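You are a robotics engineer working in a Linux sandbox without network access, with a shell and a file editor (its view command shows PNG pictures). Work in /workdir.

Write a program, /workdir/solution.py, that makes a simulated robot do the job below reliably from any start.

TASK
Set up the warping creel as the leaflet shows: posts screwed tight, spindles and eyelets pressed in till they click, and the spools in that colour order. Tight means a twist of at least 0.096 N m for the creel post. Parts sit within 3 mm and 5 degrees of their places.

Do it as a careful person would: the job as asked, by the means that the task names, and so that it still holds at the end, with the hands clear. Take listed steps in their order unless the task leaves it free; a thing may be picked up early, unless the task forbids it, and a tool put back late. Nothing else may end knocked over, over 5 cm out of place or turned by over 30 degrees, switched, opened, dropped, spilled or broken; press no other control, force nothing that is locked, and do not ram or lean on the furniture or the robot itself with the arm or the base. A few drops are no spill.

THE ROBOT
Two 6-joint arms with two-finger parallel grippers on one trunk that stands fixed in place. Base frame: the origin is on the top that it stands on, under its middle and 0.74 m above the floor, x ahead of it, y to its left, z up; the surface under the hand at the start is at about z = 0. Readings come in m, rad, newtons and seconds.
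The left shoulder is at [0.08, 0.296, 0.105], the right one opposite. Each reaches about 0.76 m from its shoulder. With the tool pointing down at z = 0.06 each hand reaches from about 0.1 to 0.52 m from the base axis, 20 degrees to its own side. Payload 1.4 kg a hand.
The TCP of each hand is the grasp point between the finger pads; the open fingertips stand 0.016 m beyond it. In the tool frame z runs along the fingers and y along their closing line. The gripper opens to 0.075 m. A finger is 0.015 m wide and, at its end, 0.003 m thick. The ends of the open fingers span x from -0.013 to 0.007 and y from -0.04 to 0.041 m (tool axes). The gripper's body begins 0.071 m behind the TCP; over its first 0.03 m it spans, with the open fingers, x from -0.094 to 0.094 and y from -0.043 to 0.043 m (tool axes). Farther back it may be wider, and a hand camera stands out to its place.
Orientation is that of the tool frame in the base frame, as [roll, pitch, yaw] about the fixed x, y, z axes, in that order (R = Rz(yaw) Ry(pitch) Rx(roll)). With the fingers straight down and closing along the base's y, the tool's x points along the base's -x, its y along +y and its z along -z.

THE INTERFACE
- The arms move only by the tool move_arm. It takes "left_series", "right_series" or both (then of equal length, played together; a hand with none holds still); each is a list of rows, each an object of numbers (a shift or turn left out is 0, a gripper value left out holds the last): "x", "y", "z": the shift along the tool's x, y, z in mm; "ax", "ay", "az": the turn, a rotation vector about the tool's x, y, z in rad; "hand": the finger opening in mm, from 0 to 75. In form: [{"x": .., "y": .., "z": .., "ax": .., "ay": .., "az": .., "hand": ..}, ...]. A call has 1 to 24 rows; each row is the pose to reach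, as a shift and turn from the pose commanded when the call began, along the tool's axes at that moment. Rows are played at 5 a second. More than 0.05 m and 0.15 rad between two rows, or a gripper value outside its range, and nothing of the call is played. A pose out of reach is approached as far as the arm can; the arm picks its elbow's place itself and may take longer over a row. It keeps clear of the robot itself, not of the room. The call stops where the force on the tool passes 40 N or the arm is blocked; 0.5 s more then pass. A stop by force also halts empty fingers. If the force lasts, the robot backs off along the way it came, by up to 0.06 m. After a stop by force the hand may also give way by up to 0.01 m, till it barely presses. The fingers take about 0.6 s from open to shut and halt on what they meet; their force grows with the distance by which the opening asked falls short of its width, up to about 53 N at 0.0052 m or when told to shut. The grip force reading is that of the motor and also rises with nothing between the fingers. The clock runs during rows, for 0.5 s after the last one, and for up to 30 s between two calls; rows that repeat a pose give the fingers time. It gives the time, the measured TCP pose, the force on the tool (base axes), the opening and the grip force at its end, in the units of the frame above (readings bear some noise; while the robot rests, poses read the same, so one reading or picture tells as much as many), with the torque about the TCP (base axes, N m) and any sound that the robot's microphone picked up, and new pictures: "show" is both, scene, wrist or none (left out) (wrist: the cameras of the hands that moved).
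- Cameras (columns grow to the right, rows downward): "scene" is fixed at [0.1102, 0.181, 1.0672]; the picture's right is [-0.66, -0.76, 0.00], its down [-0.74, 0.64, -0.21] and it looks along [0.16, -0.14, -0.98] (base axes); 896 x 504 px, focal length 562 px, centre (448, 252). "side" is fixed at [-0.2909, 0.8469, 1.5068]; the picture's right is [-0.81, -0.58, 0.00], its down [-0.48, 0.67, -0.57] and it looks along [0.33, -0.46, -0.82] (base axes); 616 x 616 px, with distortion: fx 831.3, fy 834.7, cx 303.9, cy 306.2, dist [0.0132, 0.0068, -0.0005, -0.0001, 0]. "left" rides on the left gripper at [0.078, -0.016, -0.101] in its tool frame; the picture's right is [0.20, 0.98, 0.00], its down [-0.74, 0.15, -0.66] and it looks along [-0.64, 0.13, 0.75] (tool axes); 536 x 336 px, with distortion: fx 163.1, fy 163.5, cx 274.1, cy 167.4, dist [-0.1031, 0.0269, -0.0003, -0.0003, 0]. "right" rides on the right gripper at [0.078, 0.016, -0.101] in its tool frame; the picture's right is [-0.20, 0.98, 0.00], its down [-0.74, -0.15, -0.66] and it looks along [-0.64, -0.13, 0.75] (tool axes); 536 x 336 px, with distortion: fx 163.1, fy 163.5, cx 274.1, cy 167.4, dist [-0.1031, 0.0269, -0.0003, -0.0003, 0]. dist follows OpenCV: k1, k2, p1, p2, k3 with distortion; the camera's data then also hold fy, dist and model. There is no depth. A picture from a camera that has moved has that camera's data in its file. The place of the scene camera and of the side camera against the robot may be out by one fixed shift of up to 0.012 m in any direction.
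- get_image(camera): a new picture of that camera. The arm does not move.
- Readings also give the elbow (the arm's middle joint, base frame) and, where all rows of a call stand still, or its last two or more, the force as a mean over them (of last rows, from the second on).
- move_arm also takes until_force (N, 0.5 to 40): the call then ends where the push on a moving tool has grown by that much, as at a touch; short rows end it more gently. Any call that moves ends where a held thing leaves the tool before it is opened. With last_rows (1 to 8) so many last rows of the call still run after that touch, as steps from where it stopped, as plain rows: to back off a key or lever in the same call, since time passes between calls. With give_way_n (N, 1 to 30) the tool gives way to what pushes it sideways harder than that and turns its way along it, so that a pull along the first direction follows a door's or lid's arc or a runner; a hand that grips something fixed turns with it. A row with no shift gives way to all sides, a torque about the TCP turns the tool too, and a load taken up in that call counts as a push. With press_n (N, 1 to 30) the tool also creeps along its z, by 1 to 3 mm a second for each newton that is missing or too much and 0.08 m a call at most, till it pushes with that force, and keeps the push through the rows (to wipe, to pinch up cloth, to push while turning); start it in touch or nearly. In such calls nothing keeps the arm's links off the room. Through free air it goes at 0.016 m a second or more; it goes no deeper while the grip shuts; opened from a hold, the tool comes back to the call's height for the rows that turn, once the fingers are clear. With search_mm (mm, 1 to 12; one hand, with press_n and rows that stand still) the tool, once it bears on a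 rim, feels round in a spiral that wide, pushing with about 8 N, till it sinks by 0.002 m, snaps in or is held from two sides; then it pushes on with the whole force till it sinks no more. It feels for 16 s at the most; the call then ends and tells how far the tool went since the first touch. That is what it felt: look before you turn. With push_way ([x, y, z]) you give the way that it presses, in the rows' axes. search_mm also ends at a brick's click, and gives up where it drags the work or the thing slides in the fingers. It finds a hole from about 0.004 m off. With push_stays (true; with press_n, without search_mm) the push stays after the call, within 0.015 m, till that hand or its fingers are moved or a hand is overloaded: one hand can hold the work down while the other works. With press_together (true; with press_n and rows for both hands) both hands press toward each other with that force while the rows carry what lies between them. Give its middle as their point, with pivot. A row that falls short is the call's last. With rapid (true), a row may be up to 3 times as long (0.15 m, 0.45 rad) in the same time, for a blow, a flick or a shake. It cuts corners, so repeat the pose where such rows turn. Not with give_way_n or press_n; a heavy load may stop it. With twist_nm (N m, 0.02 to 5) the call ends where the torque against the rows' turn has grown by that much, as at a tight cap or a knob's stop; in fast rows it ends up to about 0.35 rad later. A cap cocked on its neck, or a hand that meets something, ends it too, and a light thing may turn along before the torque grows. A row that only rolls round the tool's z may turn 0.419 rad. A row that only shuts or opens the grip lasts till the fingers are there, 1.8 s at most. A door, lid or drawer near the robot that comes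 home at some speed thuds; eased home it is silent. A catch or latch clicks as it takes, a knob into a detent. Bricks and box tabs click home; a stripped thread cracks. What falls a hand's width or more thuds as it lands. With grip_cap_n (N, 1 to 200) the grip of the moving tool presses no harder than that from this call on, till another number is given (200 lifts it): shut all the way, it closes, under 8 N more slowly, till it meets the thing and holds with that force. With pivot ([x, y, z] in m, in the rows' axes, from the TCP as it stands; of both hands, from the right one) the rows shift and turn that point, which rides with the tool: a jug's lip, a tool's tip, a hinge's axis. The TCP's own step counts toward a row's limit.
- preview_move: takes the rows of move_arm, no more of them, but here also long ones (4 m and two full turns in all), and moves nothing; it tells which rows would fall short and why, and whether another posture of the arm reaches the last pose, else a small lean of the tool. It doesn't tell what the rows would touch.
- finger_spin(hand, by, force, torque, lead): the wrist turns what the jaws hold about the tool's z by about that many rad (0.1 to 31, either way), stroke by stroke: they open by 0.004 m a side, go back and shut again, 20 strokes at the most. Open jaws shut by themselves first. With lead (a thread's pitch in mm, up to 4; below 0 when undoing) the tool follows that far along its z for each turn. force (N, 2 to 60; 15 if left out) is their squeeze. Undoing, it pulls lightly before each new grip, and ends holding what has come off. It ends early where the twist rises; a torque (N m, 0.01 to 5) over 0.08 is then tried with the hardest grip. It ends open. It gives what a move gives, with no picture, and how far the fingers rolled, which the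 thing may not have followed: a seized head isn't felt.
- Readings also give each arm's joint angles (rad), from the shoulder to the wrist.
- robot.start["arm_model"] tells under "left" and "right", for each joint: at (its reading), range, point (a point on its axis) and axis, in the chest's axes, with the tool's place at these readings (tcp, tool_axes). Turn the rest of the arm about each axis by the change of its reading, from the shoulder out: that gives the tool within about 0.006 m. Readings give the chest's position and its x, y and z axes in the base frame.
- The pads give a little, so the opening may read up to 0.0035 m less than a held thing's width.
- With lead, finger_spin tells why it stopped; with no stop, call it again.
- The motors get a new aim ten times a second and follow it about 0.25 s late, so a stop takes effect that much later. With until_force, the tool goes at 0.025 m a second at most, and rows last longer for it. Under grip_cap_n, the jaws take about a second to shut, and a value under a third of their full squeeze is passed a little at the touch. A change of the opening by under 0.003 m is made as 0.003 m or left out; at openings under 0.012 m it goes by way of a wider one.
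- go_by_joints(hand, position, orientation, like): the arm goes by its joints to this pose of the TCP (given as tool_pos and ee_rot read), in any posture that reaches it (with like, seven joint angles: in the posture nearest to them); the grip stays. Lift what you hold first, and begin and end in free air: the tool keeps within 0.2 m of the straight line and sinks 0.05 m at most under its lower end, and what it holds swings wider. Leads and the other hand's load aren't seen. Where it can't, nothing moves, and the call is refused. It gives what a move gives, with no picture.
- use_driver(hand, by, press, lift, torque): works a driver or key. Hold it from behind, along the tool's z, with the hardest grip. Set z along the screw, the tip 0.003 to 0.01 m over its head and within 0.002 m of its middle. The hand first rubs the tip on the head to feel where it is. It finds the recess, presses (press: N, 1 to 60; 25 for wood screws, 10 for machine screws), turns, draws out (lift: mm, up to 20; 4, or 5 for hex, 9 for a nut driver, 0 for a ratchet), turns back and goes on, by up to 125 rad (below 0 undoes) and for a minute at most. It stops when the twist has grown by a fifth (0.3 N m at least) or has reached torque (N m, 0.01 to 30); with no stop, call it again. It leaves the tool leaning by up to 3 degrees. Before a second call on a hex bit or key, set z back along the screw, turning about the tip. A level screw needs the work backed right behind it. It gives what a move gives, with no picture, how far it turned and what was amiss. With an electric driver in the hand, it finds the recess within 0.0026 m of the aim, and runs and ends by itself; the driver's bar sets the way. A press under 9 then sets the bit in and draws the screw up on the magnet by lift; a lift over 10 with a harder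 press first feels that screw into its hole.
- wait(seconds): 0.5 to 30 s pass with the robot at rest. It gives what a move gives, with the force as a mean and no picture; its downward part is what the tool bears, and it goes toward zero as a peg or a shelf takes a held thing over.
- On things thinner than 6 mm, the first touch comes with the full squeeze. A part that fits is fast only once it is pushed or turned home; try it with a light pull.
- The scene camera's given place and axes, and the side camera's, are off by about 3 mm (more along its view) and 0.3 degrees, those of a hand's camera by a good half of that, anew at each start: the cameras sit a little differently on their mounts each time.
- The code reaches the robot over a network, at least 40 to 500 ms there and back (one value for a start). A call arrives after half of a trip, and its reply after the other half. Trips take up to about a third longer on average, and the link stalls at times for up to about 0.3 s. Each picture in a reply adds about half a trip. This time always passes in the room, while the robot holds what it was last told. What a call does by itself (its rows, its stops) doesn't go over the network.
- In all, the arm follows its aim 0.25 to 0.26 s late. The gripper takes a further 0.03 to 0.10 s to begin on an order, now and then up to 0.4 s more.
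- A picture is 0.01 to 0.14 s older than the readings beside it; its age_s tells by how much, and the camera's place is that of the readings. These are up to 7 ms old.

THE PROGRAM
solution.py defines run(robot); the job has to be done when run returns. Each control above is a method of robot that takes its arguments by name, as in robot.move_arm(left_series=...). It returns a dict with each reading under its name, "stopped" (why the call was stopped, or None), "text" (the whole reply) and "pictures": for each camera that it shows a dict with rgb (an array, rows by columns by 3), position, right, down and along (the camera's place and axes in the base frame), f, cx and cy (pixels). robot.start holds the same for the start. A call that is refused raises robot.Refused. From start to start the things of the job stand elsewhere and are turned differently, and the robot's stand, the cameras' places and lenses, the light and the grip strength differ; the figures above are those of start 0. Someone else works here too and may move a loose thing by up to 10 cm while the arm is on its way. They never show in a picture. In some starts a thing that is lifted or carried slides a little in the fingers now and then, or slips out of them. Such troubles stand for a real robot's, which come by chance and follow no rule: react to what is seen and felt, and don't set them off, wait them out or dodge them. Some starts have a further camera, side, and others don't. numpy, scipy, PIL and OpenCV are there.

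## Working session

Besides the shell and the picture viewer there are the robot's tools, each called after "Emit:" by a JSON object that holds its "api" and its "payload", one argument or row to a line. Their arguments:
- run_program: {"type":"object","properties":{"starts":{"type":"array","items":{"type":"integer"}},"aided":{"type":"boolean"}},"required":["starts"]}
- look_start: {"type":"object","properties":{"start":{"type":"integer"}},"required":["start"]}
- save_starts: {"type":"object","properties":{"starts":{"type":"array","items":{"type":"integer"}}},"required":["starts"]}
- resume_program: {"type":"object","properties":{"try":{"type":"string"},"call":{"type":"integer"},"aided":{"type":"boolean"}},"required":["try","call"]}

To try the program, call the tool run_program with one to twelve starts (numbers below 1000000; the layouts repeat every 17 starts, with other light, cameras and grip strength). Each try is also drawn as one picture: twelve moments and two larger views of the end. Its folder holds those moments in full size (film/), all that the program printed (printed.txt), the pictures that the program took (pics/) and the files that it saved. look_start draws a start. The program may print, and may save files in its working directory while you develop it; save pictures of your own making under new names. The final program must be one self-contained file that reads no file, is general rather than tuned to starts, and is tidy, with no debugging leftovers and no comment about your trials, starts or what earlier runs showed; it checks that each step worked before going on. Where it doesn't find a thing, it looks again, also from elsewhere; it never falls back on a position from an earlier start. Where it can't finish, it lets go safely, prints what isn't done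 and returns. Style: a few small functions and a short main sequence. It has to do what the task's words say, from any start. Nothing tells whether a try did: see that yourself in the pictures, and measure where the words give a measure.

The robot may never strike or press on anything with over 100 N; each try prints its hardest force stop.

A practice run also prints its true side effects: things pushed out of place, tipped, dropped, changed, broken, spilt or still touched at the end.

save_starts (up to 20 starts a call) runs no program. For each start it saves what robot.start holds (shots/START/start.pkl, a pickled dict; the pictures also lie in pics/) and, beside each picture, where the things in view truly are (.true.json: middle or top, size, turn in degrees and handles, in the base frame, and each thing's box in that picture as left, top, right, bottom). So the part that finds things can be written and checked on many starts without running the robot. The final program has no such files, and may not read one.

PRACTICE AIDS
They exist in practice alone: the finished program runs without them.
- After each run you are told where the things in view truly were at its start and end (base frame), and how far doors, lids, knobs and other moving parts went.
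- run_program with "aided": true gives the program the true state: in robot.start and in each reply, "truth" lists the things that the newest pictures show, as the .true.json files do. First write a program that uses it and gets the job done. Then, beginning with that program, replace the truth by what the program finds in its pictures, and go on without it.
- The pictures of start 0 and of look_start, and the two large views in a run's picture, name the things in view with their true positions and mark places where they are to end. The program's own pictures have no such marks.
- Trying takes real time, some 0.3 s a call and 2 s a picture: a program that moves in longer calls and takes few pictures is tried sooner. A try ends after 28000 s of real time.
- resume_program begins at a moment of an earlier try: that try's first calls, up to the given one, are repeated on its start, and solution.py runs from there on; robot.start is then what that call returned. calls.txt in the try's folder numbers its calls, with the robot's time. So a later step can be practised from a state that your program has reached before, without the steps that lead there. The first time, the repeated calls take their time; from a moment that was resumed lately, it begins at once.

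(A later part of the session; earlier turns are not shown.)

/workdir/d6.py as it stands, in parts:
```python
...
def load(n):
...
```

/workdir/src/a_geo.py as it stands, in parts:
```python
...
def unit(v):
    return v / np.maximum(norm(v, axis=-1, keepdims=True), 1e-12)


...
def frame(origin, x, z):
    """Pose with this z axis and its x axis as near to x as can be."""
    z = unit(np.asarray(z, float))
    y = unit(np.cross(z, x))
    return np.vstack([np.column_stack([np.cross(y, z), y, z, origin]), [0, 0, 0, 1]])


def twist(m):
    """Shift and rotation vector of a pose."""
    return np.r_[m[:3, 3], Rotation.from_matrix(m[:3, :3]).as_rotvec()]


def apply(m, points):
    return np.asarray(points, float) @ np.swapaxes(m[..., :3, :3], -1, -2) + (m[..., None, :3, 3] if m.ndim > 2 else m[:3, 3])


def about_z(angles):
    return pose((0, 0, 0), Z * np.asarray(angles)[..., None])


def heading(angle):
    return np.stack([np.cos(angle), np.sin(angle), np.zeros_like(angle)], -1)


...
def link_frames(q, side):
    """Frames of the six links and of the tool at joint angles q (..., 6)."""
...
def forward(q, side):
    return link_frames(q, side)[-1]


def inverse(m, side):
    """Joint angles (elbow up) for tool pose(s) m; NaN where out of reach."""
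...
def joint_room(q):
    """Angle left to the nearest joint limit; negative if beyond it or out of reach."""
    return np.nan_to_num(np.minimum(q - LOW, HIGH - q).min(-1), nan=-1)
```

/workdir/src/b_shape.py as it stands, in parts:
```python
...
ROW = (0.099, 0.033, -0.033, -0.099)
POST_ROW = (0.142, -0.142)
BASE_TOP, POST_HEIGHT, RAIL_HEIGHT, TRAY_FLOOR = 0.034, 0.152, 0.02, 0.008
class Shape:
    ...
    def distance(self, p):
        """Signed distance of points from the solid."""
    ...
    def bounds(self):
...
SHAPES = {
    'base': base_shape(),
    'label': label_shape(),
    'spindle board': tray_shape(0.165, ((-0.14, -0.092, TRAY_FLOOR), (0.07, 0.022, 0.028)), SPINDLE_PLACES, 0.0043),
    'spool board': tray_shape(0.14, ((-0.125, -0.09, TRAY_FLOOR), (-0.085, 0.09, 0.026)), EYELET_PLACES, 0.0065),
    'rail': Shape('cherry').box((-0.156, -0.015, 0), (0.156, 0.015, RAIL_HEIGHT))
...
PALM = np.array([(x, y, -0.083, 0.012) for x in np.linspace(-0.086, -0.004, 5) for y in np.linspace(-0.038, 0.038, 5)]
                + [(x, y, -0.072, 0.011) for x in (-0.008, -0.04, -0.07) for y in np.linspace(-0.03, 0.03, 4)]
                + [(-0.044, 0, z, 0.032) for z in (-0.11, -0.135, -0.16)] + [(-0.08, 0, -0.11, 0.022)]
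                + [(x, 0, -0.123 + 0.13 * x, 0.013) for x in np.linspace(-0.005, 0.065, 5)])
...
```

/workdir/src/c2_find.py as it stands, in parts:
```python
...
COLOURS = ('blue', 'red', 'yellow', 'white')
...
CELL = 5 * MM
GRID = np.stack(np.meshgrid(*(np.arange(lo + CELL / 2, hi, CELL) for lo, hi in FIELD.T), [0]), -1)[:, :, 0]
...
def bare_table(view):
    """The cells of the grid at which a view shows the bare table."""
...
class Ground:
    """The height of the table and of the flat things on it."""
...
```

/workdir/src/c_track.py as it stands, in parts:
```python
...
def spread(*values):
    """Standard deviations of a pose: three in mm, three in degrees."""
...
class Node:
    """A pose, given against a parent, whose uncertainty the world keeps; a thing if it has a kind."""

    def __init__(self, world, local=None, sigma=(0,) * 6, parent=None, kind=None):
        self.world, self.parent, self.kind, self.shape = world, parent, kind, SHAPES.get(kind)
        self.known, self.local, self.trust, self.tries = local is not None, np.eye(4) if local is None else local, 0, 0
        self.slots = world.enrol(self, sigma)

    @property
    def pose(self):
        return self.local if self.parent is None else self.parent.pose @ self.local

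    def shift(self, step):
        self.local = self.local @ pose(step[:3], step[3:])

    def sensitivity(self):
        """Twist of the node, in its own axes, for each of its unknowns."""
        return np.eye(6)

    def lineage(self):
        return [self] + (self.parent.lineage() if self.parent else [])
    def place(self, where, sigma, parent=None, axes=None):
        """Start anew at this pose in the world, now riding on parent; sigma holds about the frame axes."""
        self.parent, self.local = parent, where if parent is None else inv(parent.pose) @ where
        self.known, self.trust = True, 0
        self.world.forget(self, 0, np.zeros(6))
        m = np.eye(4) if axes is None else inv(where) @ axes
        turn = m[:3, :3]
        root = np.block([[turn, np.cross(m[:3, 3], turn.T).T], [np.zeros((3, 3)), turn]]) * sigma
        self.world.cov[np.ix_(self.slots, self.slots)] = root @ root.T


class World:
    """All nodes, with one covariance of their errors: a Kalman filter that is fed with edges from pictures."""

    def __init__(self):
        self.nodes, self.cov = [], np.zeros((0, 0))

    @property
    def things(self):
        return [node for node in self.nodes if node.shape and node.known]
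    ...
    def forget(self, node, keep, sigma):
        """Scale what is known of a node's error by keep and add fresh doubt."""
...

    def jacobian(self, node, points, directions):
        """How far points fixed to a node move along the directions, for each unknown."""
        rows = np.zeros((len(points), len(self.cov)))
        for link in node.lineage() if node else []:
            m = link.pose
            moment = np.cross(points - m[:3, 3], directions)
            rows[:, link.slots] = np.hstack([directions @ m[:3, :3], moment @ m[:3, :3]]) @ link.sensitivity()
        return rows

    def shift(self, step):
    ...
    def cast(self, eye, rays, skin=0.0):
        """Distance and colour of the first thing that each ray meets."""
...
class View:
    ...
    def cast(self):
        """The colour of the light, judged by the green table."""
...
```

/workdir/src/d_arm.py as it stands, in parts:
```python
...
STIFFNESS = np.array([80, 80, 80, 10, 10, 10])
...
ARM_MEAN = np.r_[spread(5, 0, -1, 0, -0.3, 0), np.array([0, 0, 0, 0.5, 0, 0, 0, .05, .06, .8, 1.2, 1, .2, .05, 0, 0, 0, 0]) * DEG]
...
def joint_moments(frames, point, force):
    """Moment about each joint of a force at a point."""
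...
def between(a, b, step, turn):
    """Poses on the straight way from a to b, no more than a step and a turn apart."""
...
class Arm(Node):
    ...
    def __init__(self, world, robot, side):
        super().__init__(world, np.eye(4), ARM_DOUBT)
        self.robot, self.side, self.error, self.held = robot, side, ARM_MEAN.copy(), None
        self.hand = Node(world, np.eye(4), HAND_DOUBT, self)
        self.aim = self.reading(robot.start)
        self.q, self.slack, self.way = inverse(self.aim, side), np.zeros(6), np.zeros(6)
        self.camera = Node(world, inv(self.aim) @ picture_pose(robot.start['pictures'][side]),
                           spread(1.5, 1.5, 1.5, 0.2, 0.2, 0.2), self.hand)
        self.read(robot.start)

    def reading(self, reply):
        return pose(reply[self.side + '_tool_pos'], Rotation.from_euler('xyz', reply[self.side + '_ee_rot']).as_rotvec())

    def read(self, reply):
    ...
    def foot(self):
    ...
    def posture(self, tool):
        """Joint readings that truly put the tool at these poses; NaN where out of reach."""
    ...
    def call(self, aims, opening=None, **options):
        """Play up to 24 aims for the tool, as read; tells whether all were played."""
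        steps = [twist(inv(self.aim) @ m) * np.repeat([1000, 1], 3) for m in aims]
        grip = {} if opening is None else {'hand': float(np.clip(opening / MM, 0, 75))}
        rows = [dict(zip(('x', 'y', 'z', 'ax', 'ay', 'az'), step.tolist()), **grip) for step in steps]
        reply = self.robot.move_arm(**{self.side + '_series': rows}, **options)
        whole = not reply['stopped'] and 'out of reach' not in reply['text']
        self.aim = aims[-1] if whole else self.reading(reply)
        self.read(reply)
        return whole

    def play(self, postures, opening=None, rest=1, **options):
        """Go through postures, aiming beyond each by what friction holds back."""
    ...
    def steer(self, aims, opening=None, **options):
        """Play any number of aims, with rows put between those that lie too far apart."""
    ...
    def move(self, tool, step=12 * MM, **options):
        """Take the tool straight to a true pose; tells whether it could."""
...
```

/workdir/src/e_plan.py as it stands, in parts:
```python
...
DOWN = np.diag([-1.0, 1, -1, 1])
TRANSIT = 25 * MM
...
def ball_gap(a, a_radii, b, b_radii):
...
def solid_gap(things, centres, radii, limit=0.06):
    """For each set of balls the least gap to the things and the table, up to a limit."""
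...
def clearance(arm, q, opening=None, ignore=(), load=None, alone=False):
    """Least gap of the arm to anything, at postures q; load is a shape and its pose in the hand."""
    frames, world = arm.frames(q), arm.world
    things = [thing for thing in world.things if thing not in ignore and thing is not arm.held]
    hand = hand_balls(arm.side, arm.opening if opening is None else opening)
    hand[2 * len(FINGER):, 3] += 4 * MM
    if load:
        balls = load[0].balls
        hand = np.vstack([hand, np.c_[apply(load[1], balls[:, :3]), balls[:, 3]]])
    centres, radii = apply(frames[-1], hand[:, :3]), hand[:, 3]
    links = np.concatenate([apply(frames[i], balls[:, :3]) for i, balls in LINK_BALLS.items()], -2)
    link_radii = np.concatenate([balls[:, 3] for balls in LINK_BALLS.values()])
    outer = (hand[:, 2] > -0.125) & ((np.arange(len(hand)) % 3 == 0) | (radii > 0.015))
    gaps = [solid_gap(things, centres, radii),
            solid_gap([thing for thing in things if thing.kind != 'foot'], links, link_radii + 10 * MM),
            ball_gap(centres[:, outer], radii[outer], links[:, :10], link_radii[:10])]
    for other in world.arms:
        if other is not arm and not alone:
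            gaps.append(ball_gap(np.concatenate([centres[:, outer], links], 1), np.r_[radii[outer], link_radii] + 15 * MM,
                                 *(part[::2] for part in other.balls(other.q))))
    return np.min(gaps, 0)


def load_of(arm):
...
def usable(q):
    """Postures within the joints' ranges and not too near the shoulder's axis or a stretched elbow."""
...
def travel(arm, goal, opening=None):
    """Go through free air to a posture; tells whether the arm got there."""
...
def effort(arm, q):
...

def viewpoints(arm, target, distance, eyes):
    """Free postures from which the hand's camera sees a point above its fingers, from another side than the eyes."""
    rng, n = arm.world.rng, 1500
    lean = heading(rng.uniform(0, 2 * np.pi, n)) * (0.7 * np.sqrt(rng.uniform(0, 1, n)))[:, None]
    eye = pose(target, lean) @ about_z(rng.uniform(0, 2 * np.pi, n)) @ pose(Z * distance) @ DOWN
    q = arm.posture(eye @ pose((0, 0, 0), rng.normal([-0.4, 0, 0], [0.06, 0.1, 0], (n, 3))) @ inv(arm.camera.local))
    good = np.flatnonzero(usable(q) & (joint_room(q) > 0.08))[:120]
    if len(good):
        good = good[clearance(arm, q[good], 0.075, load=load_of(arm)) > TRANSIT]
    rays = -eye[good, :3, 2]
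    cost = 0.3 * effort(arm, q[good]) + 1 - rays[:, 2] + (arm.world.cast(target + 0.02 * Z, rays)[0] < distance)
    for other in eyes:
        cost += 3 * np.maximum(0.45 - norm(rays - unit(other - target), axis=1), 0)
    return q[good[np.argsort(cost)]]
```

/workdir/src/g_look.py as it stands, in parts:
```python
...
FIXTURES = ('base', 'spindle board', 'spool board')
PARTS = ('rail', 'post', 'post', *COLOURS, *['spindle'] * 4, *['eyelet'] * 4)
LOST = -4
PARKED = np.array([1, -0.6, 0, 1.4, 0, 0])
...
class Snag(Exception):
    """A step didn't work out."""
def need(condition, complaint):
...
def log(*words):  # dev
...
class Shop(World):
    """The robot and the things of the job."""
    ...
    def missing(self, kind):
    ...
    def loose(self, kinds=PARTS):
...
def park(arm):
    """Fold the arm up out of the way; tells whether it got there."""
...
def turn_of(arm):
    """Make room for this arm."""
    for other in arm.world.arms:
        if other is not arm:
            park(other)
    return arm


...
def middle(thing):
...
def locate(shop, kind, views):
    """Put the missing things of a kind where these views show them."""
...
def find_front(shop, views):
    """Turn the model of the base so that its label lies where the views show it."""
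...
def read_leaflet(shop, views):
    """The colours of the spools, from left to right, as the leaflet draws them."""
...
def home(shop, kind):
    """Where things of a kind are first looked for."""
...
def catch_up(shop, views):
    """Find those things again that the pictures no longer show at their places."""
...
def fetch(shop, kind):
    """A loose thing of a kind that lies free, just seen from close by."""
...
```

```bash
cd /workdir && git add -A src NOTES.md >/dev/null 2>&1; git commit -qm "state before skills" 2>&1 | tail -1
cat > src/f_grasp.py <<'EOF'
from e_plan import *

# ---------------------------------------------------------------- choosing a grasp

PAD, HOVER, LIFT = -3 * MM, 9 * MM, 25 * MM
Grip = namedtuple('Grip', 'spots reaches width spare force entry release tilt')
# For each kind of thing: the spots (x, z) at which to hold it, how far beyond the TCP these may lie, its width, the spare
# opening, the squeeze, its heights over home as it enters its seat and as it is let go, and its tilt when put down.
GRIPS = {'post': Grip([(0, z) for z in (0.12, 0.135, 0.1, 0.08)], (0.006, 0.0105), 0.02, 0.022, 35, 0.01, 0.003, 90 * DEG),
         'spindle': Grip([(0, z) for z in (0.035, 0.02, 0.05, 0.07)], (0.008, 0.0115), 0.012, 0.016, 35, 0.016, 0.002, 95.3 * DEG),
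         'eyelet': Grip([(0, 0.0065), (0, 0.0085)], (0.007, 0.009, 0.011), 0.019, 0.012, 25, 0.014, 0.005, 90 * DEG),
         'rail': Grip([(x, 0.011) for x in (0, 0.03, -0.03, 0.06, -0.06, 0.09, -0.09, 0.115, -0.115, 0.135, -0.135)],
                      (0.008,), 0.03, 0.014, 55, 0.01, 0.003, 0),
         **dict.fromkeys(COLOURS, Grip([(0, z) for z in (0.05, 0.06, 0.035)], (0.006,), 0.046, 0.014, 20, 0.086, 0.002, 0))}
# The hold is the tool in the frame of the thing, once that frame is turned by the turn.
Grasp = namedtuple('Grasp', 'merit arm hold opening turn')


def grasp_pose(spot, lean, reach):
    """The tool in the frame of a thing that it holds."""
    return pose((spot[0], 0, spot[1]), Y * lean) @ DOWN @ pose((-PAD, 0, -reach))


def ease(arm, tools, opening, rise, ignore, least):
    """How well each of these tool poses, and the way straight up from it, suits the arm; -inf where it won't do."""
    merit = np.full(tools.shape[:-2], -np.inf)
    good = (np.abs(tools[..., 2, 1]) < 0.4) & (tools[..., 2, 2] < 0.1)
    good[good] = joint_room(inverse(inv(arm.foot()) @ tools[good], arm.side)) > -0.1
    if not good.any():
        return merit
    q = arm.posture(pose(Z * np.array([0, 3 * MM, rise / 2, rise])[:, None, None]) @ tools[good])
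    fine, gaps = usable(q).all(0), np.zeros(q.shape[:2])
    for k in range(4):
        for part in np.array_split(np.flatnonzero(fine), fine.sum() // 200 + 1) if fine.any() else []:
            gaps[k, part] = clearance(arm, q[k, part], opening, ignore, alone=True)
        fine &= gaps[k] > least
    gap = gaps[1:].min(0)
    value = (np.minimum(gap, 5 * MM) / MM + np.minimum(gap, 15 * MM) / (10 * MM) + 12 * np.minimum(joint_room(q).min(0), 0.12)
             - 3 * np.abs(tools[good][:, 2, 1]) - tools[good][:, 2, 2])
    merit[good] = np.where(fine, value, -np.inf)
    return merit


def rate(arm, thing, places, holds, spare=0.7, rise=LIFT, step=10, least=0.5 * MM):
    """For each place of a thing and each hold, the merit of the best turn of the thing, and that turn."""
    turns, grip = about_z(np.arange(0, 360, step if thing.shape.rods else 180) * DEG), GRIPS[thing.kind]
    if thing.shape.boxes:
        turns = np.vstack([turns @ pose((0, 0, 0), X * roll * DEG) for roll in (0, 3, -3, 6, -6)])
    merit = ease(arm, places[..., None, None, :, :] @ turns @ holds[:, None], grip.width + spare * grip.spare, rise, [thing], least)
    merit -= 30 * np.abs(turns[:, 2, 1])
    return merit.max(-1), turns[merit.argmax(-1)]


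def rate_at_seat(arm, thing, seat, holds, **options):
    grip = GRIPS[thing.kind]
    return rate(arm, thing, seat.at(grip.release), holds, rise=grip.entry + HOVER - grip.release, **options)


class Reach:
    """The ways in which one arm can take a thing from where it is."""

    def __init__(self, arm, thing):
        self.arm, self.thing, self.grip = arm, thing, GRIPS[thing.kind]
        holds, cost, reach = map(np.array, zip(*[
            (grasp_pose(spot, lean * DEG, reach), 0.3 * i + 150 * reach, reach) for i, spot in enumerate(self.grip.spots)
            for reach in self.grip.reaches for lean in range(-130, 131, 5)]))
        clear = thing.shape.distance(apply(holds, PALM[:, :3])).min(1) > 0.016
        self.holds, self.cost, self.plain = holds[clear], cost[clear], np.flatnonzero(reach[clear] == reach.max())

    @cached_property
    def picks(self):
        """The merit and turn of each hold where the thing is, and the opening; in a tight place that is narrower."""
        best, where = None, self.thing.pose
        for spare, least in ((1, 0.5 * MM), (0.4, 0), (0.3, -3 * MM)):
            merit, turns = rate(self.arm, self.thing, where, self.holds, spare, LIFT, 20 if where[2, 2] > 0.9 else 10, least)
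            merit = merit - self.cost - 3 * (1 - spare)
            if best is None or merit.max() > best[0].max():
                best = merit, turns, self.grip.width + spare * self.grip.spare
            if best[0].max() > 1:
                break
        return best

    def grasp(self, merit, i):
        return Grasp(merit, self.arm, self.holds[i], self.picks[2], self.picks[1][i])

    def direct(self, seat):
        """The best grasp that takes the thing to its seat, or None."""
        picks, best = self.picks[0], None
        order = np.argsort(-picks)[:np.isfinite(picks).sum()]
        for batch in np.array_split(order, len(order) // 16 + 1) if len(order) else []:
            if best and best.merit > picks[batch[0]] + 8:
                break
            merit = picks[batch] + rate_at_seat(self.arm, self.thing, seat, self.holds[batch])[0]
            if merit.max() > (best.merit if best else -np.inf):
                best = self.grasp(merit.max(), batch[merit.argmax()])
        return best

    def varied(self, merits):
        """A few of the best holds, no two with the same lean."""
        chosen = []
        for i in np.argsort(-merits)[:np.isfinite(merits).sum()]:
            if (self.holds[chosen, :3, 2] @ self.holds[i, :3, 2] < np.cos(12 * DEG)).all():
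                chosen.append(i)
        return np.array(chosen[:8 if self.grip.tilt else 3], int)


def resting_places(thing, n=400):
    """Poses in which a thing can be put down in the open, on the bare table or in a tray."""
    world, ground, size = thing.world, Ground(thing.world), norm(np.diff(thing.shape.bounds, axis=0))
    height = ground.at(GRID)
    flat = (world.bare & (height == 0)) | (np.abs(height - TRAY_FLOOR) < MM)
    spots = GRID[cv2.distanceTransform(flat.astype(np.uint8), cv2.DIST_L2, 3) * CELL > min(size / 2 + 0.012, 0.05)]
    spots = spots[np.min([norm(spots - at, axis=1) for at in SHOULDER.values()], 0) < 0.5]
    places = np.c_[spots[world.rng.integers(len(spots), size=n), :2], world.rng.uniform(0, 2 * np.pi, n), [GRIPS[thing.kind].tilt] * n]
    places[:, :2] -= heading(places[:, 2])[:, :2] * np.sin(places[:, 3:]) * thing.shape.bounds.mean(0)[2]
    poses, balls = ground.rest(thing.shape, places), thing.shape.balls
    others = [other for other in world.things if other is not thing]
    return poses[solid_gap(others, apply(poses, balls[:, :3]) + 0.008 * Z, balls[:, 3]) > 0.006]


def by_way_of_rest(reaches, seat):
    """Grasps that take a thing to a resting place from which it can be taken to its seat, each with that place."""
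    thing, grip = reaches[0].thing, reaches[0].grip
    places, step = resting_places(thing), 180 if grip.tilt else 40
    onward = np.full(len(places), -np.inf)
    for reach in reaches:
        puts = np.full(len(reach.cost), -np.inf)
        puts[reach.plain] = rate_at_seat(reach.arm, thing, seat, reach.holds[reach.plain], step=20)[0] - reach.cost[reach.plain]
        holds = reach.varied(puts)
        if len(holds):
            onward = np.maximum(onward, (rate(reach.arm, thing, places, reach.holds[holds], 1, step=step)[0] + puts[holds]).max(1))
    onward -= 2 * norm(places[:, :3, 3] - thing.pose[:3, 3], axis=1)
    options = []
    for batch in np.array_split(np.argsort(-onward), len(places) // 40 + 1):
        for reach in reaches:
            holds = reach.varied(reach.picks[0])
            if len(holds):
                puts = rate(reach.arm, thing, places[batch], reach.holds[holds], step=step)[0]
                merit = onward[batch, None] + reach.picks[0][holds] + puts - 18
                i, k = np.unravel_index(merit.argmax(), merit.shape)
                options.append((reach.grasp(merit[i, k], holds[k]), places[batch[i]]))
        if any(np.isfinite(grasp.merit) for grasp, _ in options):
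            break
    return options


def plan(thing, seat):
    """A grasp for a thing, and the place at which it is to be put down first, if it can't go straight to its seat."""
    reaches = [Reach(arm, thing) for arm in thing.world.arms]
    options = [(grasp, None) for grasp in (reach.direct(seat) for reach in reaches) if grasp]
    if not any(grasp.merit > 10 for grasp, _ in options):
        options += by_way_of_rest(reaches, seat)
    return max((option for option in options if np.isfinite(option[0].merit)), key=lambda option: option[0].merit, default=(None, None))


def stand_off(arm, tool, opening, distance=0.035):
    """The pose near this one from which the open hand has the clearest straight way to it."""
    ways = unit(np.array([Z, -tool[:3, 2], Z - tool[:3, 2], tool[:3, 0], tool[:3, 0] + Z, -tool[:3, 0] + Z, -tool[:3, 0]]))
    poses = pose(ways[:, None] * np.linspace(0.25, 1, 4)[:, None] * distance) @ tool
    q = arm.posture(poses)
    gaps = np.where(usable(q), clearance(arm, np.nan_to_num(q).reshape(-1, 6), opening).reshape(-1, 4), -1)
    merit = np.minimum(gaps.min(1), 4 * MM) + 0.1 * np.minimum(gaps[:, -1], 10 * MM) - 0.1 * MM * np.arange(len(ways))
    return poses[merit.argmax(), -1] if merit.max() > -0.5 else tool


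def stroke(arm, post, height):
    """The longest run of postures in which the hand, from straight above, turns clockwise with a post."""
    q = arm.posture(post.pose @ about_z(-np.arange(0, 720, 6.5) * DEG) @ grasp_pose((0, height), 0, 0))
    good = usable(q)
    if good.any():
        good[good] = clearance(arm, q[good], 0.04, [post], alone=True) > 6 * MM
    return q[max((run[good[run]] for run in np.split(np.arange(len(q)), np.flatnonzero(~good))), key=len)]


def yielding(arm, q, point):
    """How far beyond postures q the joints have to be aimed for each newton that bears down on a point."""
    moments = joint_moments(link_frames(q, arm.side), apply(inv(arm.foot()), point), -Z)
    return moments * (1 / STIFFNESS + np.abs(arm.error[12:18]))


def push_poses(arm, point, force, n=1500):
    """Tool poses about a point in which the shut fingertips can bear down on it with a force, and what each costs."""
    rng = arm.world.rng
    turns = pose((0, 0, 0), heading(rng.uniform(0, 2 * np.pi, n)) * rng.uniform(0, 0.8, (n, 1))) @ about_z(rng.uniform(0, 2 * np.pi, n)) @ DOWN
    tools = turns @ pose(np.clip(5 * turns[:, 2, :3], -1, 1) * [0.007, 0.003, 0] - [-0.002, 0, 0.016])
    q = arm.posture(pose(point + np.array([0, 0.016])[:, None, None] * Z) @ tools)
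    good = usable(q).all(0)
    tools, q = tools[good], q[0, good]
    offsets = force * yielding(arm, q, point) if len(q) else q
    cost = np.where(joint_room(q + offsets) > 0.02, norm(offsets, axis=1) + 0.1 * tools[:, 2, 2], np.inf)
    best = np.argsort(cost)[:min(np.isfinite(cost).sum(), 40)]
    return [(cost[i], arm, tools[i]) for i in best if clearance(arm, arm.posture(pose(point + 0.012 * Z) @ tools[i])[None], 0, alone=True) > 7 * MM]
EOF
python3 - <<'EOF'
import re
p='/workdir/src/e_plan.py'; s=open(p).read()
i=s.index('def viewpoints')
s=s[:i]+'''def viewpoints(arm, target, distance, eyes, slant=0.0):
    """Free postures from which the hand's camera sees a point above its fingers, from another side than the eyes."""
    rng, n = arm.world.rng, 1500
    lean = heading(rng.uniform(0, 2 * np.pi, n)) * (slant + 0.7 * np.sqrt(rng.uniform(0, 1, n)))[:, None]
    eye = pose(target, lean) @ about_z(rng.uniform(0, 2 * np.pi, n)) @ pose(Z * distance) @ DOWN
    q = arm.posture(eye @ pose((0, 0, 0), rng.normal([-0.4, 0, 0], [0.06, 0.1, 0], (n, 3))) @ inv(arm.camera.local))
    good = np.flatnonzero(usable(q) & (joint_room(q) > 0.08))[:120]
    if len(good):
        good = good[clearance(arm, q[good], 0.075, load=load_of(arm)) > TRANSIT]
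    rays, steps = -eye[good, :3, 2], np.linspace(0.025, distance, 14)
    cost = 0.3 * effort(arm, q[good]) + (1 - rays[:, 2]) * (not slant)
    cost += 2 * (arm.world.cast(target + 0.02 * Z * (not slant), rays)[0] < distance)
    cost += 2 * (ball_gap(target + rays[:, None] * steps[:, None], 0.15 * steps, *arm.other.balls(arm.other.q)) < 0)
    for other in eyes:
        cost += 3 * np.maximum(0.45 + slant - norm(np.cross(rays, unit(other - target)), axis=1), 0)
    return q[good[np.argsort(cost)]]
'''
s=s.replace('''    for other in world.arms:
        if other is not arm and not alone:
            gaps.append(ball_gap(np.concatenate([centres[:, outer], links], 1), np.r_[radii[outer], link_radii] + 15 * MM,
                                 *(part[::2] for part in other.balls(other.q))))
''','''    if not alone:
        gaps.append(ball_gap(np.concatenate([centres[:, outer], links], 1), np.r_[radii[outer], link_radii] + 15 * MM,
                             *(part[::2] for part in arm.other.balls(arm.other.q))))
''')
open(p,'w').write(s)
p='/workdir/src/d_arm.py'; s=open(p).read()
s=s.replace('''    def reading(self, reply):''','''    @property
    def other(self):
        return next(arm for arm in self.world.arms if arm is not self)

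    def reading(self, reply):''')
s=s.replace('''        whole = not reply['stopped']''','''        self.clicks += 'snap' in reply['text'] or 'click' in reply['text']
        whole = not reply['stopped']''')
s=s.replace("self.robot, self.side, self.error, self.held = robot, side, ARM_MEAN.copy(), None","self.robot, self.side, self.error, self.held, self.clicks = robot, side, ARM_MEAN.copy(), None, 0")
open(p,'w').write(s)
p='/workdir/src/g_look.py'; s=open(p).read()
s=s.replace('''    for other in arm.world.arms:
        if other is not arm:
            park(other)
    return arm
''','''    park(arm.other)
    return arm
''')
open(p,'w').write(s)
EOF
cat > src/h_skill.py <<'EOF'
from g_look import *

# ---------------------------------------------------------------- handling the parts

SLIDE = spread(2.5, 0.1, 2.5, 0.1, 2.5, 0.1)
TIGHT, PUSHES = 0.14, (8, 14, 19, 24, 28, 32, 35)


class Seat:
    """The place of a part on the part in another seat."""

    def __init__(self, kind, on, place, turn=0.0, part=None):
        self.kind, self.on, self.local, self.part, self.done = kind, on, pose(place, Z * turn), part, False

    def at(self, height=0.0):
        return self.on.part.pose @ self.local @ pose(Z * height)


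def holds_width(arm, kind):
    return abs(arm.opening - GRIPS[kind].width + 1.3 * MM) < 2.7 * MM


def loosen(arm):
    """Allow that the held thing may have slid between the pads."""
    arm.world.doubt(arm.held, SLIDE, arm.hand.pose)


def take(shop, thing, grasp):
    """Pick a thing up and lift it clear."""
    arm, kind = turn_of(grasp.arm), thing.kind
    start = stand_off(arm, thing.pose @ grasp.turn @ grasp.hold, grasp.opening)
    need(travel(arm, arm.posture(start), grasp.opening), 'there is no way to the ' + kind)
    shop.look(arm)
    need(min(other.trust for other in shop.loose()) > LOST, 'things have moved')
    need(arm.move(thing.pose @ grasp.turn @ grasp.hold, 7 * MM), 'the hand stopped short of the ' + kind)
    arm.grip(0, GRIPS[kind].force)
    log('   gripped %.1f' % (arm.opening / MM), twist(inv(thing.pose @ grasp.turn @ grasp.hold) @ arm.hand.pose) / spread(*[1] * 6))
    need(holds_width(arm, kind), 'the fingers missed the ' + kind)
    hand, flat = arm.hand.pose, np.array([1, 0, 1])
    held = inv(hand) @ thing.pose @ grasp.turn
    held = frame(held[:3, 3] * flat, held[:3, 0] * flat, held[:3, 2] * flat)
    thing.place(hand @ held, spread(1, 0.4, 1, 0.5, 2, 0.5), arm.hand, hand)
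    arm.held = thing
    need(arm.move(pose(Z * LIFT) @ hand, 5 * MM) and holds_width(arm, kind), 'the %s did not come up' % kind)
    shop.look(arm)


def let_go(arm, where, sigma, parent=None):
    """Open the fingers, with the thing coming to rest at a pose, and draw the hand back."""
    thing, grip = arm.held, GRIPS[arm.held.kind]
    arm.grip(grip.width + 0.7 * grip.spare)
    arm.held = None
    thing.place(where, sigma, parent)
    arm.world.look(arm)
    arm.move(stand_off(arm, arm.hand.pose, arm.opening), 7 * MM)


def put_down(shop, arm, places):
    """Put the held thing down at the easiest of these resting places."""
    thing = arm.held
    merit, turns = rate(arm, thing, places, inv(thing.local)[None], step=180 if GRIPS[thing.kind].tilt else 20, least=-2 * MM)
    i = (merit[:, 0] - 5 * norm(places[:, :3, 3] - thing.pose[:3, 3], axis=1)).argmax()
    place = places[i] @ turns[i, 0]
    need(np.isfinite(merit[i, 0]) and travel(arm, arm.posture(pose(Z * 0.02) @ place @ inv(thing.local))),
         'there is no way to put the %s down' % thing.kind)
    shop.look(arm)
    need(arm.move(place @ inv(thing.local), 5 * MM), 'the %s was not put down' % thing.kind)
    let_go(arm, pose(thing.pose[:3, 3] * [1, 1, 0] - place[:3, 3] * [1, 1, 0]) @ place, spread(2, 2, 2, 2, 2, 2))


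class Fitting:
    """Guides the part in an arm's fingers into its seat, while the other hand's camera watches from the side."""

    def __init__(self, arm, seat):
        self.arm, self.seat, self.part, self.grip, self.shop = arm, seat, arm.held, GRIPS[seat.kind], arm.world
        merit, turns = rate_at_seat(arm, self.part, seat, inv(self.part.local)[None], least=-2 * MM)
        need(np.isfinite(merit[0]), 'the %s is held awry' % seat.kind)
        self.turn, tips = turns[0], np.outer(POST_ROW, X) if seat.kind == 'rail' else [Z * self.part.shape.bounds[0, 2]]
        self.tips = np.array(sorted(tips, key=lambda tip: norm(apply(self.part.local, tip))))
        self.aims = np.tile(Z * (self.grip.entry + HOVER), (len(tips), 1))

    def homes(self):
        return apply(self.seat.at() @ self.turn, self.tips)

    def offsets(self):
        """Where each tip of the part is against its home."""
        return apply(self.part.pose, self.tips) - self.homes()

    def tool(self):
        """The tool pose that puts the tips at their aims."""
        centre = self.homes().mean(0)
        levers = self.homes() - centre
        turn = np.cross(levers, self.aims).sum(0) / (np.square(levers).sum() + 1e-9)
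        return pose(centre + self.aims.mean(0), turn) @ pose(-centre) @ self.seat.at() @ self.turn @ inv(self.part.local)

    def go(self, k, height, aside=0, step=4 * MM):
        self.aims[k] = Z * height + aside
        need(self.arm.move(self.tool(), step) and holds_width(self.arm, self.seat.kind), 'the %s met something' % self.seat.kind)

    def look(self):
        for arm in self.shop.arms:
            self.shop.look(arm)
        need(self.part.trust > LOST, 'the %s is not to be seen in the hand' % self.seat.kind)

    def enter(self, k):
        """Lower one tip into its hole, trying again a little aside while it lands on the rim."""
        entry, drift, other = self.grip.entry, np.zeros(3), self.arm.other
        any(travel(other, q, 0.075) for distance in (0.16, 0.22, 0.3, 0.4) for q in
            viewpoints(other, self.homes()[k] + entry * Z, distance, [self.arm.camera.pose[:3, 3]], 0.6)[:2])
        for attempt in range(12):
            loosen(self.arm)
            self.look()
            aside = heading(2.4 * attempt) * np.clip(0.35 * (attempt - 1), 0, 2.5) * MM
            log('   hover', k, attempt, self.offsets()[k] / MM, 'in hand', twist(self.part.local) / spread(*[1] * 6))
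            self.go(k, entry + 4 * MM, aside - drift)
            self.shop.look(other)
            log('   near', self.offsets()[k] / MM)
            self.go(k, entry - 5 * MM, aside - drift, 3 * MM)
            felt = self.offsets()[k]
            loosen(self.arm)
            self.look()
            log('   peck', felt / MM, 'seen', self.offsets()[k] / MM, self.arm.force)
            if self.offsets()[k, 2] < entry - 2.5 * MM and norm(self.offsets()[k, :2]) < 3 * MM:
                self.aims[k, :2] = 0
                return
            drift += 0.5 * (felt - aside) * [1, 1, 0]
            self.go(k, entry + HOVER, aside - drift, 6 * MM)
        raise Snag('the %s does not go in' % self.seat.kind)

    def run(self):
        need(travel(self.arm, self.arm.posture(self.tool())), 'there is no way to the seat of the ' + self.seat.kind)
        for k in range(len(self.tips)):
            self.enter(k)
        if self.seat.kind in COLOURS:
            park(self.arm.other)
        self.go(slice(None), self.grip.release - MM, step=5 * MM)
        log('   down', self.offsets() / MM, self.arm.force)
        need((self.offsets()[:, 2] < self.grip.entry - 4 * MM).all(), 'the %s sticks' % self.seat.kind)
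        self.seat.part = self.part
        let_go(self.arm, self.seat.at(self.grip.release - MM), spread(0.3, 0.3, 2, 0.5, 0.5, 0), self.seat.on.part)
        self.shop.look(self.arm.other)
        log('   seated', twist(inv(self.seat.at()) @ self.part.pose) / spread(*[1] * 6), self.part.trust)


def screw(shop, seat):
    """Turn a post stroke by stroke till the fingers, with a squeeze that twists well enough, twice slip on it."""
    post = seat.part
    _, arm, height = max(((min(len(stroke(arm, post, height)), 30) + 100 * height, arm, height)
                          for arm in shop.arms for height in (0.125, 0.11)), key=lambda option: option[0])
    q = stroke(turn_of(arm), post, height)
    need(len(q) > 6 and travel(arm, arm.posture(stand_off(arm, arm.tool(q[0]), 0.04)), 0.04), 'there is no way to turn the post')
    shop.look(arm)
    need(post.trust > LOST and arm.move(arm.tool(stroke(arm, post, height)[0]), 7 * MM), 'the post is not within reach')
    turned, slips, idle = 0, 0, 0
    while slips < 2 and turned < 8:
        q = stroke(arm, post, height)
        need(arm.play(q[:1]) and arm.grip(0, GRIPS['post'].force) and holds_width(arm, 'post'), 'the fingers missed the post')
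        need(arm.play(q[1:]), 'the post could not be turned')
        drag = abs(arm.strain[5]) * STIFFNESS[5]
        arm.grip(0.036)
        arm.play(q[::-1])
        idle = abs(arm.strain[5]) * STIFFNESS[5]
        turned, slips = turned + abs(q[-1, 5] - q[0, 5]) / (2 * np.pi), (slips + 1) * (drag - idle > TIGHT)
        shop.forget(post, 1, spread(0, 0, 0.6, 0, 0, 0))
        shop.look(arm)
        log('   stroke %.2f drag %.2f idle %.2f' % (turned, drag, idle), twist(inv(seat.at()) @ post.pose) / spread(*[1] * 6))
    arm.move(stand_off(arm, arm.hand.pose, arm.opening), 7 * MM)
    need(slips, 'the post does not get tight')


def press(shop, seat):
    """Bear down on a part with the shut fingertips, ever harder, till it clicks."""
    part = seat.part
    top = Z * part.shape.bounds[1, 2]
    options = sorted((option for arm in shop.arms for option in push_poses(arm, apply(part.pose, top), PUSHES[-1])), key=lambda o: o[0])
    for _, arm, tool in options[:5]:
        if travel(turn_of(arm), arm.posture(pose(apply(part.pose, top) + 0.014 * Z) @ tool), 0):
            break
    else:
        raise Snag('there is no way to press the ' + seat.kind)
    arm.grip(0, 30)
    for height in (5 * MM, -2 * MM):
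        shop.look(arm)
        need(part.trust > LOST and arm.move(pose(apply(part.pose, top) + height * Z) @ tool, 3 * MM), 'the %s is not within reach' % seat.kind)
    q, clicks = arm.q, arm.clicks
    give = yielding(arm, q, apply(part.pose, top))
    log('   press', arm.side, 'lean %.0f' % (np.arccos(-tool[2, 2]) / DEG), give * 30 / DEG)
    for force in PUSHES:
        if not arm.steer([forward(q + force * give, arm.side)] * 2) or arm.clicks > clicks:
            break
        log('    push', force, arm.force, (arm.q - q) / DEG)
    arm.steer([forward(q + share * force * give, arm.side) for share in (0.6, 0.3, 0, 0)])
    arm.move(pose(apply(part.pose, top) + 0.014 * Z) @ tool, 5 * MM)
    need(arm.clicks > clicks, 'the %s did not click' % seat.kind)


def bring(shop, seat):
    """Fetch a part and set it into its seat; if no one grasp will do for that, put it down in between."""
    for _ in range(4):
        thing = fetch(shop, seat.kind)
        grasp, rest = plan(thing, seat)
        thing.tries += 1
        need(grasp, 'the %s cannot be grasped' % seat.kind)
        log(' ', seat.kind, middle(thing) / MM, grasp.arm.side, 'merit %.1f' % grasp.merit, twist(grasp.hold) / spread(*[1] * 6), 'rest' if rest is not None else '')
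        take(shop, thing, grasp)
        if rest is None:
            return Fitting(grasp.arm, seat).run()
        put_down(shop, grasp.arm, rest[None])
        thing.tries = -1
    raise Snag('the %s cannot be brought to its seat' % seat.kind)


def recover(shop):
    """Get both hands free and clear after a snag."""
    for arm in shop.arms:
        thing = arm.held
        if thing and holds_width(arm, thing.kind):
            arm.move(pose(Z * 0.015) @ arm.hand.pose, 5 * MM)
            put_down(shop, turn_of(arm), resting_places(thing))
        elif thing:
            thing.place(thing.pose, np.zeros(6))
            arm.held, thing.known = None, False
        arm.grip(min(arm.opening + 0.012, 0.075))
        arm.move(stand_off(arm, arm.hand.pose, arm.opening), 7 * MM)
    catch_up(shop, [])


def mount(shop, seat):
    """Fill a seat and make its part fast, with fresh tries after snags."""
    for attempt in range(6):
        try:
            if attempt:
                recover(shop)
            if seat.part is None:
                bring(shop, seat)
            if seat.kind in FASTENING:
                FASTENING[seat.kind](shop, seat)
            seat.part.place(seat.at(), spread(0.2, 0.2, 0.3, 0.15, 0.15, 0), seat.on.part)
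            seat.done = True
            return
        except Snag as snag:
            log('SNAG', snag)
            complaint = snag
    raise complaint


FASTENING = {'post': screw, 'spindle': press, 'eyelet': press}


def seats_of(base, colours):
    """The seats of the creel, in the order of the leaflet."""
    base = Seat('base', None, (0, 0, 0), part=base)
    posts = [Seat('post', base, (0, y, BASE_TOP)) for y in POST_ROW]
    spindles = [Seat('spindle', base, (0, y, BASE_TOP)) for y in ROW]
    spools = [Seat(colour, spindle, (0, 0, 0.005)) for colour, spindle in zip(colours, spindles)]
    rail = Seat('rail', base, (0, 0, BASE_TOP + POST_HEIGHT), 90 * DEG)
    return [*posts, *spindles, *spools, rail, *(Seat('eyelet', rail, (x, 0, RAIL_HEIGHT)) for x in ROW)]
EOF
python3 - <<'EOF'
p='/workdir/src/c_track.py'; s=open(p).read()
old=s[s.index("        self.world.forget(self, 0, np.zeros(6))\n        m = np.eye(4)"):s.index("class World:")]
s=s.replace(old,'''        self.world.forget(self, 0, np.zeros(6))
        self.world.doubt(self, sigma, where if axes is None else axes)


''')
s=s.replace('''    def jacobian(self, node, points, directions):''','''    def doubt(self, node, sigma, axes):
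        """Add doubt about a node's pose that holds along and about the axes of a frame."""
        m = inv(node.pose) @ axes
        turn = m[:3, :3]
        root = np.block([[turn, np.cross(m[:3, 3], turn.T).T], [np.zeros((3, 3)), turn]]) * sigma
        self.cov[np.ix_(node.slots, node.slots)] += root @ root.T

    def jacobian(self, node, points, directions):''',1)
open(p,'w').write(s)
EOF
cat > d12.py <<'EOF'
"""offline: detect with recorded views, then plan the whole job"""
import sys,pickle,time; sys.path[:0]=['/workdir','/workdir/src']
from h_skill import *
import g_look,dev
np.set_printoptions(precision=2,suppress=True,linewidth=170)
def shop_of(n):
    import os
    f='data/shop%d.pkl'%n
    class R: start=dev.load(n)
    if os.path.exists(f):
        s=pickle.load(open(f,'rb'))
        for t in s.nodes:
            if t.kind: t.shape=SHAPES[t.kind]
        for a in s.arms: a.clicks=0
        return s
    w,T,V=pickle.load(open('data/w%d.pkl'%n,'rb')); s=Shop(R)
    for k in FIXTURES: s[k].place(T[k].local,np.zeros(6))
    for a,b in zip(s.arms,[x for x in w.nodes if isinstance(x,Arm)]): a.error=b.error; a.q=PARKED*np.r_[np.sign(SHOULDER[a.side][1]),np.ones(5)]; a.shift(0); a.robot=None
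    s.bare=np.any([bare_table(v) for v in V],0); find_front(s,V); lg=g_look.log; g_look.log=lambda*a:0
    for k in('leaflet','rail','post',*COLOURS,'spindle','eyelet'): locate(s,k,V)
    g_look.log=lg
    sheet=s['leaflet'].pose; s['wall'].place(frame(sheet[:3,3],sheet[:3,0],Z),np.zeros(6)); s['unseen'].known=False
    g_look.view_of=lambda*a,**k:[]
    try: read_leaflet(s,V[:8])
    except Snag: pass
    s.robot=None; pickle.dump(s,open(f,'wb')); return s
def desc(g): 
    p=apply(g.hold,[PAD,0,.008])*1000
    return '%s m%.1f x%.0f h%.0f l%.0f o%.0f'%(g.arm.side[0],g.merit,p[0],p[2],np.degrees(np.arctan2(-g.hold[0,2],-g.hold[2,2])),g.opening*1000)
if __name__=='__main__':
  for n in map(int,sys.argv[1:]):
    s=shop_of(n); B=s.base.pose; out=[]; print('layout',n,B[:2,3],[k for k in PARTS if s.missing(k)]); t0=time.time()
    for seat in seats_of(s.base,('blue','white','red','yellow')):
        kind=seat.kind; L=s.loose([kind]); o=kind[:2]+':'
        if not L: t=s.missing(kind)[0]; o+=' -'
        elif kind in ('rail','eyelet'):
          t=min(L,key=covered)
          for hop in range(3):
            g,rest=plan(t,seat)
            if g is None: o+=' NONE'; break
            o+=' '+desc(g)
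            if rest is None:
                if kind=='rail': o+=' roll %.0f'%(rate_at_seat(g.arm,t,seat,g.hold[None])[1][0][2,1]/DEG)
                break
            o+=' >'; t.place(rest,np.zeros(6))
        else: t=L[0]
        t.place(seat.at(),np.zeros(6),seat.on.part); seat.part=t
        if kind=='post': o+=' '+str([len(stroke(a,t,h)) for a in s.arms for h in(.125,.11)])
        if kind in('spindle','eyelet'):
            P=sorted((p for a in s.arms for p in push_poses(a,apply(t.pose,Z*t.shape.bounds[1,2]),35)),key=lambda p:p[0])
            o+=' P %s l%.0f c%.0f'%(P[0][1].side[0],np.arccos(-P[0][2][2,2])/DEG,(P[0][0]-.1*P[0][2][2,2])/DEG) if P else ' NOPUSH'
        if kind not in COLOURS: out.append(o)
    print('   '+' | '.join(out),'%.0fs'%(time.time()-t0),flush=True)
EOF
export OMP_NUM_THREADS=1; (python3 d12.py 0 6 1 4 7 12 14 > v/a.txt 2>&1 &) ; python3 d12.py 10 11 5 2 8 15 16 > v/b.txt 2>&1; sleep 20; cat v/a.txt v/b.txt | grep -v 'front\|leaflet'
```

```text
bash: line 124: git: command not found
layout 0 [0.34 0.05] ['eyelet', 'eyelet', 'eyelet', 'eyelet']
   po: [9, 38, 0, 0] | po: [0, 0, 0, 4] | sp: P l l8 c10 | sp: P l l11 c11 | sp: P l l11 c12 | sp: P r l12 c12 | ra: l m13.8 x0 h11 l-30 o44 roll 0 | ey: r m13.6 x-3 h8 l-70 o31 P l l33 c25 | ey: l m6.4 x3 h6 l105 o24 > r m13.7 x-1 h7 l-90 o31 P l l38 c26 | ey: r m10.9 x-3 h9 l-85 o31 P l l37 c27 | ey: - P r l37 c28 6s
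layout 6 [0.34 0.35] ['red', 'eyelet', 'eyelet', 'eyelet', 'eyelet']
   po: [38, 38, 0, 0] | po: [38, 38, 0, 0] | sp: P l l9 c10 | sp: P l l9 c10 | sp: P l l12 c9 | sp: P l l11 c10 | ra: l m11.8 x90 h11 l-35 o44 roll 0 | ey: l m2.0 x-2 h5 l-130 o24 > l m13.7 x-2 h8 l-50 o31 P l l24 c17 | ey: l m14.2 x-1 h9 l-55 o31 P l l20 c16 | ey: - P l l25 c17 | ey: - P l l23 c16 6s
layout 1 [0.29 0.2 ] ['eyelet', 'eyelet', 'eyelet', 'eyelet']
   po: [38, 38, 0, 0] | po: [38, 38, 0, 0] | sp: P l l10 c9 | sp: P l l11 c9 | sp: P l l11 c9 | sp: P l l16 c10 | ra: l m13.6 x-60 h11 l25 o44 roll 0 | ey: NONE P l l31 c23 | ey: l m13.5 x-1 h8 l-90 o31 P l l31 c22 | ey: l m13.7 x-1 h11 l-20 o31 P l l26 c20 | ey: - P l l28 c20 7s
layout 4 [0.29 0.15] []
   po: [34, 39, 0, 0] | po: [0, 3, 0, 3] | sp: P l l10 c9 | sp: P l l12 c9 | sp: P l l8 c10 | sp: P l l15 c11 | ra: l m13.1 x30 h11 l-30 o44 roll 0 | ey: r m13.7 x-1 h7 l-90 o31 P l l39 c27 | ey: r m14.8 x-2 h8 l-50 o31 P l l35 c26 | ey: r m13.7 x-2 h8 l-50 o31 P l l35 c24 | ey: r m15.2 x2 h9 l40 o31 P l l32 c25 5s
layout 7 [0.29 0.2 ] ['spindle', 'spindle', 'spindle', 'spindle', 'eyelet', 'eyelet', 'eyelet', 'eyelet']
   po: [39, 39, 0, 0] | po: [5, 38, 0, 0] | sp: P l l9 c9 | sp: P l l12 c10 | sp: P l l11 c10 | sp: - P l l12 c11 | ra: l m13.1 x-90 h11 l25 o44 roll 0 | ey: r m1.8 x-3 h5 l-120 o23 > r m13.7 x-1 h7 l-85 o31 P l l42 c26 | ey: l m14.1 x2 h8 l50 o31 P l l35 c25 | ey: r m12.8 x-3 h7 l-85 o31 P l l35 c26 | ey: - P l l34 c24 6s
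layout 12 [0.29 0.35] ['eyelet', 'eyelet', 'eyelet', 'eyelet']
   po: [38, 38, 0, 0] | po: [39, 39, 0, 0] | sp: P l l13 c9 | sp: P l l13 c9 | sp: P l l11 c9 | sp: P l l11 c9 | ra: l m12.3 x90 h11 l-25 o44 roll 0 | ey: l m1.1 x-3 h5 l-115 o23 > l m13.7 x-1 h7 l-85 o31 P l l21 c17 | ey: l m14.0 x2 h9 l45 o31 P l l31 c23 | ey: l m13.6 x-1 h11 l-20 o31 P l l29 c23 | ey: - P l l28 c19 6s
layout 14 [0.29 0.3 ] ['yellow', 'eyelet', 'eyelet', 'eyelet', 'eyelet']
   po: [38, 38, 0, 0] | po: [39, 39, 0, 0] | sp: P l l10 c9 | sp: P l l11 c9 | sp: P l l10 c9 | sp: P l l11 c9 | ra: l m9.0 x135 h11 l-25 o44 roll 3 | ey: r m5.3 x-3 h8 l-90 o31 > r m13.7 x-1 h7 l-85 o31 P l l36 c27 | ey: - P l l39 c27 | ey: - P l l38 c27 | ey: - P l l34 c24 4s
layout 10 [0.24 0.3 ] ['eyelet', 'eyelet', 'eyelet', 'eyelet']
   po: [39, 39, 0, 0] | po: [39, 39, 0, 0] | sp: P l l12 c8 | sp: P l l11 c8 | sp: P l l11 c8 | sp: P l l8 c8 | ra: l m11.3 x135 h11 l-20 o44 roll 0 | ey: r m13.6 x-1 h7 l-90 o31 P l l36 c25 | ey: NONE NOPUSH | ey: r m13.6 x1 h8 l-85 o31 P l l40 c27 | ey: - P l l34 c28 5s
layout 11 [0.34 0.15] []
   po: [38, 38, 0, 0] | po: [0, 6, 0, 0] | sp: P l l9 c10 | sp: P l l10 c10 | sp: P l l8 c11 | sp: P l l8 c12 | ra: l m13.7 x-30 h11 l20 o44 roll 0 | ey: l m2.7 x-3 h5 l-110 o23 > l m13.7 x-1 h7 l-85 o31 P l l23 c18 | ey: l m13.7 x-1 h7 l-85 o31 P l l23 c19 | ey: r m13.7 x-1 h7 l-90 o31 P l l27 c20 | ey: r m7.6 x-3 h9 l-80 o23 P l l36 c24 10s
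layout 5 [0.34 0.3 ] ['yellow']
   po: [37, 37, 0, 0] | po: [38, 38, 0, 0] | sp: P l l9 c10 | sp: P l l9 c9 | sp: P l l11 c9 | sp: P l l12 c10 | ra: l m10.1 x135 h11 l-35 o44 roll 0 | ey: l m0.6 x-3 h5 l-120 o23 > l m13.7 x-2 h8 l-55 o31 P l l24 c18 | ey: NONE P l l28 c18 | ey: l m13.9 x-3 h8 l-65 o31 P l l23 c20 | ey: l m13.6 x-1 h7 l-90 o31 P l l29 c19 8s
layout 2 [0.34 0.15] ['eyelet', 'eyelet', 'eyelet', 'eyelet']
   po: [38, 38, 0, 0] | po: [0, 0, 0, 0] | sp: P l l12 c10 | sp: P l l8 c10 | sp: P l l7 c11 | sp: P l l8 c12 | ra: l m12.8 x30 h11 l-30 o44 roll 0 | ey: r m6.8 x-3 h9 l-85 o23 P l l31 c23 | ey: r m12.3 x-3 h6 l-95 o31 P l l38 c25 | ey: - P l l35 c24 | ey: - P l l35 c27 6s
layout 8 [0.34 0.05] ['yellow', 'eyelet', 'eyelet', 'eyelet', 'eyelet']
   po: [0, 18, 0, 0] | po: [0, 0, 0, 9] | sp: P l l8 c11 | sp: P l l9 c11 | sp: P l l12 c12 | sp: P r l11 c12 | ra: l m13.2 x0 h11 l-30 o44 roll 0 | ey: r m13.9 x-3 h8 l-60 o31 P l l36 c26 | ey: r m13.9 x-2 h8 l-50 o31 P l l42 c28 | ey: r m12.8 x-2 h11 l-30 o31 P r l42 c28 | ey: - P r l34 c24 5s
layout 15 [0.29 0.35] []
   po: [5, 38, 0, 0] | po: [38, 38, 0, 0] | sp: P l l9 c10 | sp: P l l9 c10 | sp: P l l11 c9 | sp: P l l12 c9 | ra: l m9.9 x90 h11 l-30 o44 roll -3 | ey: l m8.9 x-3 h9 l-80 o31 P l l38 c26 | ey: l m7.6 x2 h11 l45 o23 P l l36 c29 | ey: l m6.6 x-3 h8 l-90 o23 P l l39 c27 | ey: l m-0.0 x-2 h5 l-130 o23 > r m13.7 x-2 h8 l-55 o31 P l l36 c28 13s
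layout 16 [0.34 0.2 ] []
   po: [38, 38, 0, 0] | po: [5, 13, 0, 0] | sp: P l l10 c10 | sp: P l l12 c10 | sp: P l l13 c10 | sp: P l l12 c11 | ra: l m12.5 x60 h11 l-30 o44 roll 0 | ey: r m6.3 x-3 h7 l-90 o24 P l l31 c22 | ey: r m-0.7 x1 h6 l95 o23 > r m13.7 x-1 h7 l-85 o31 P l l28 c21 | ey: r m13.7 x-1 h9 l-70 o31 P l l26 c20 | ey: r m13.7 x-1 h7 l-90 o31 P l l29 c22 8s
```

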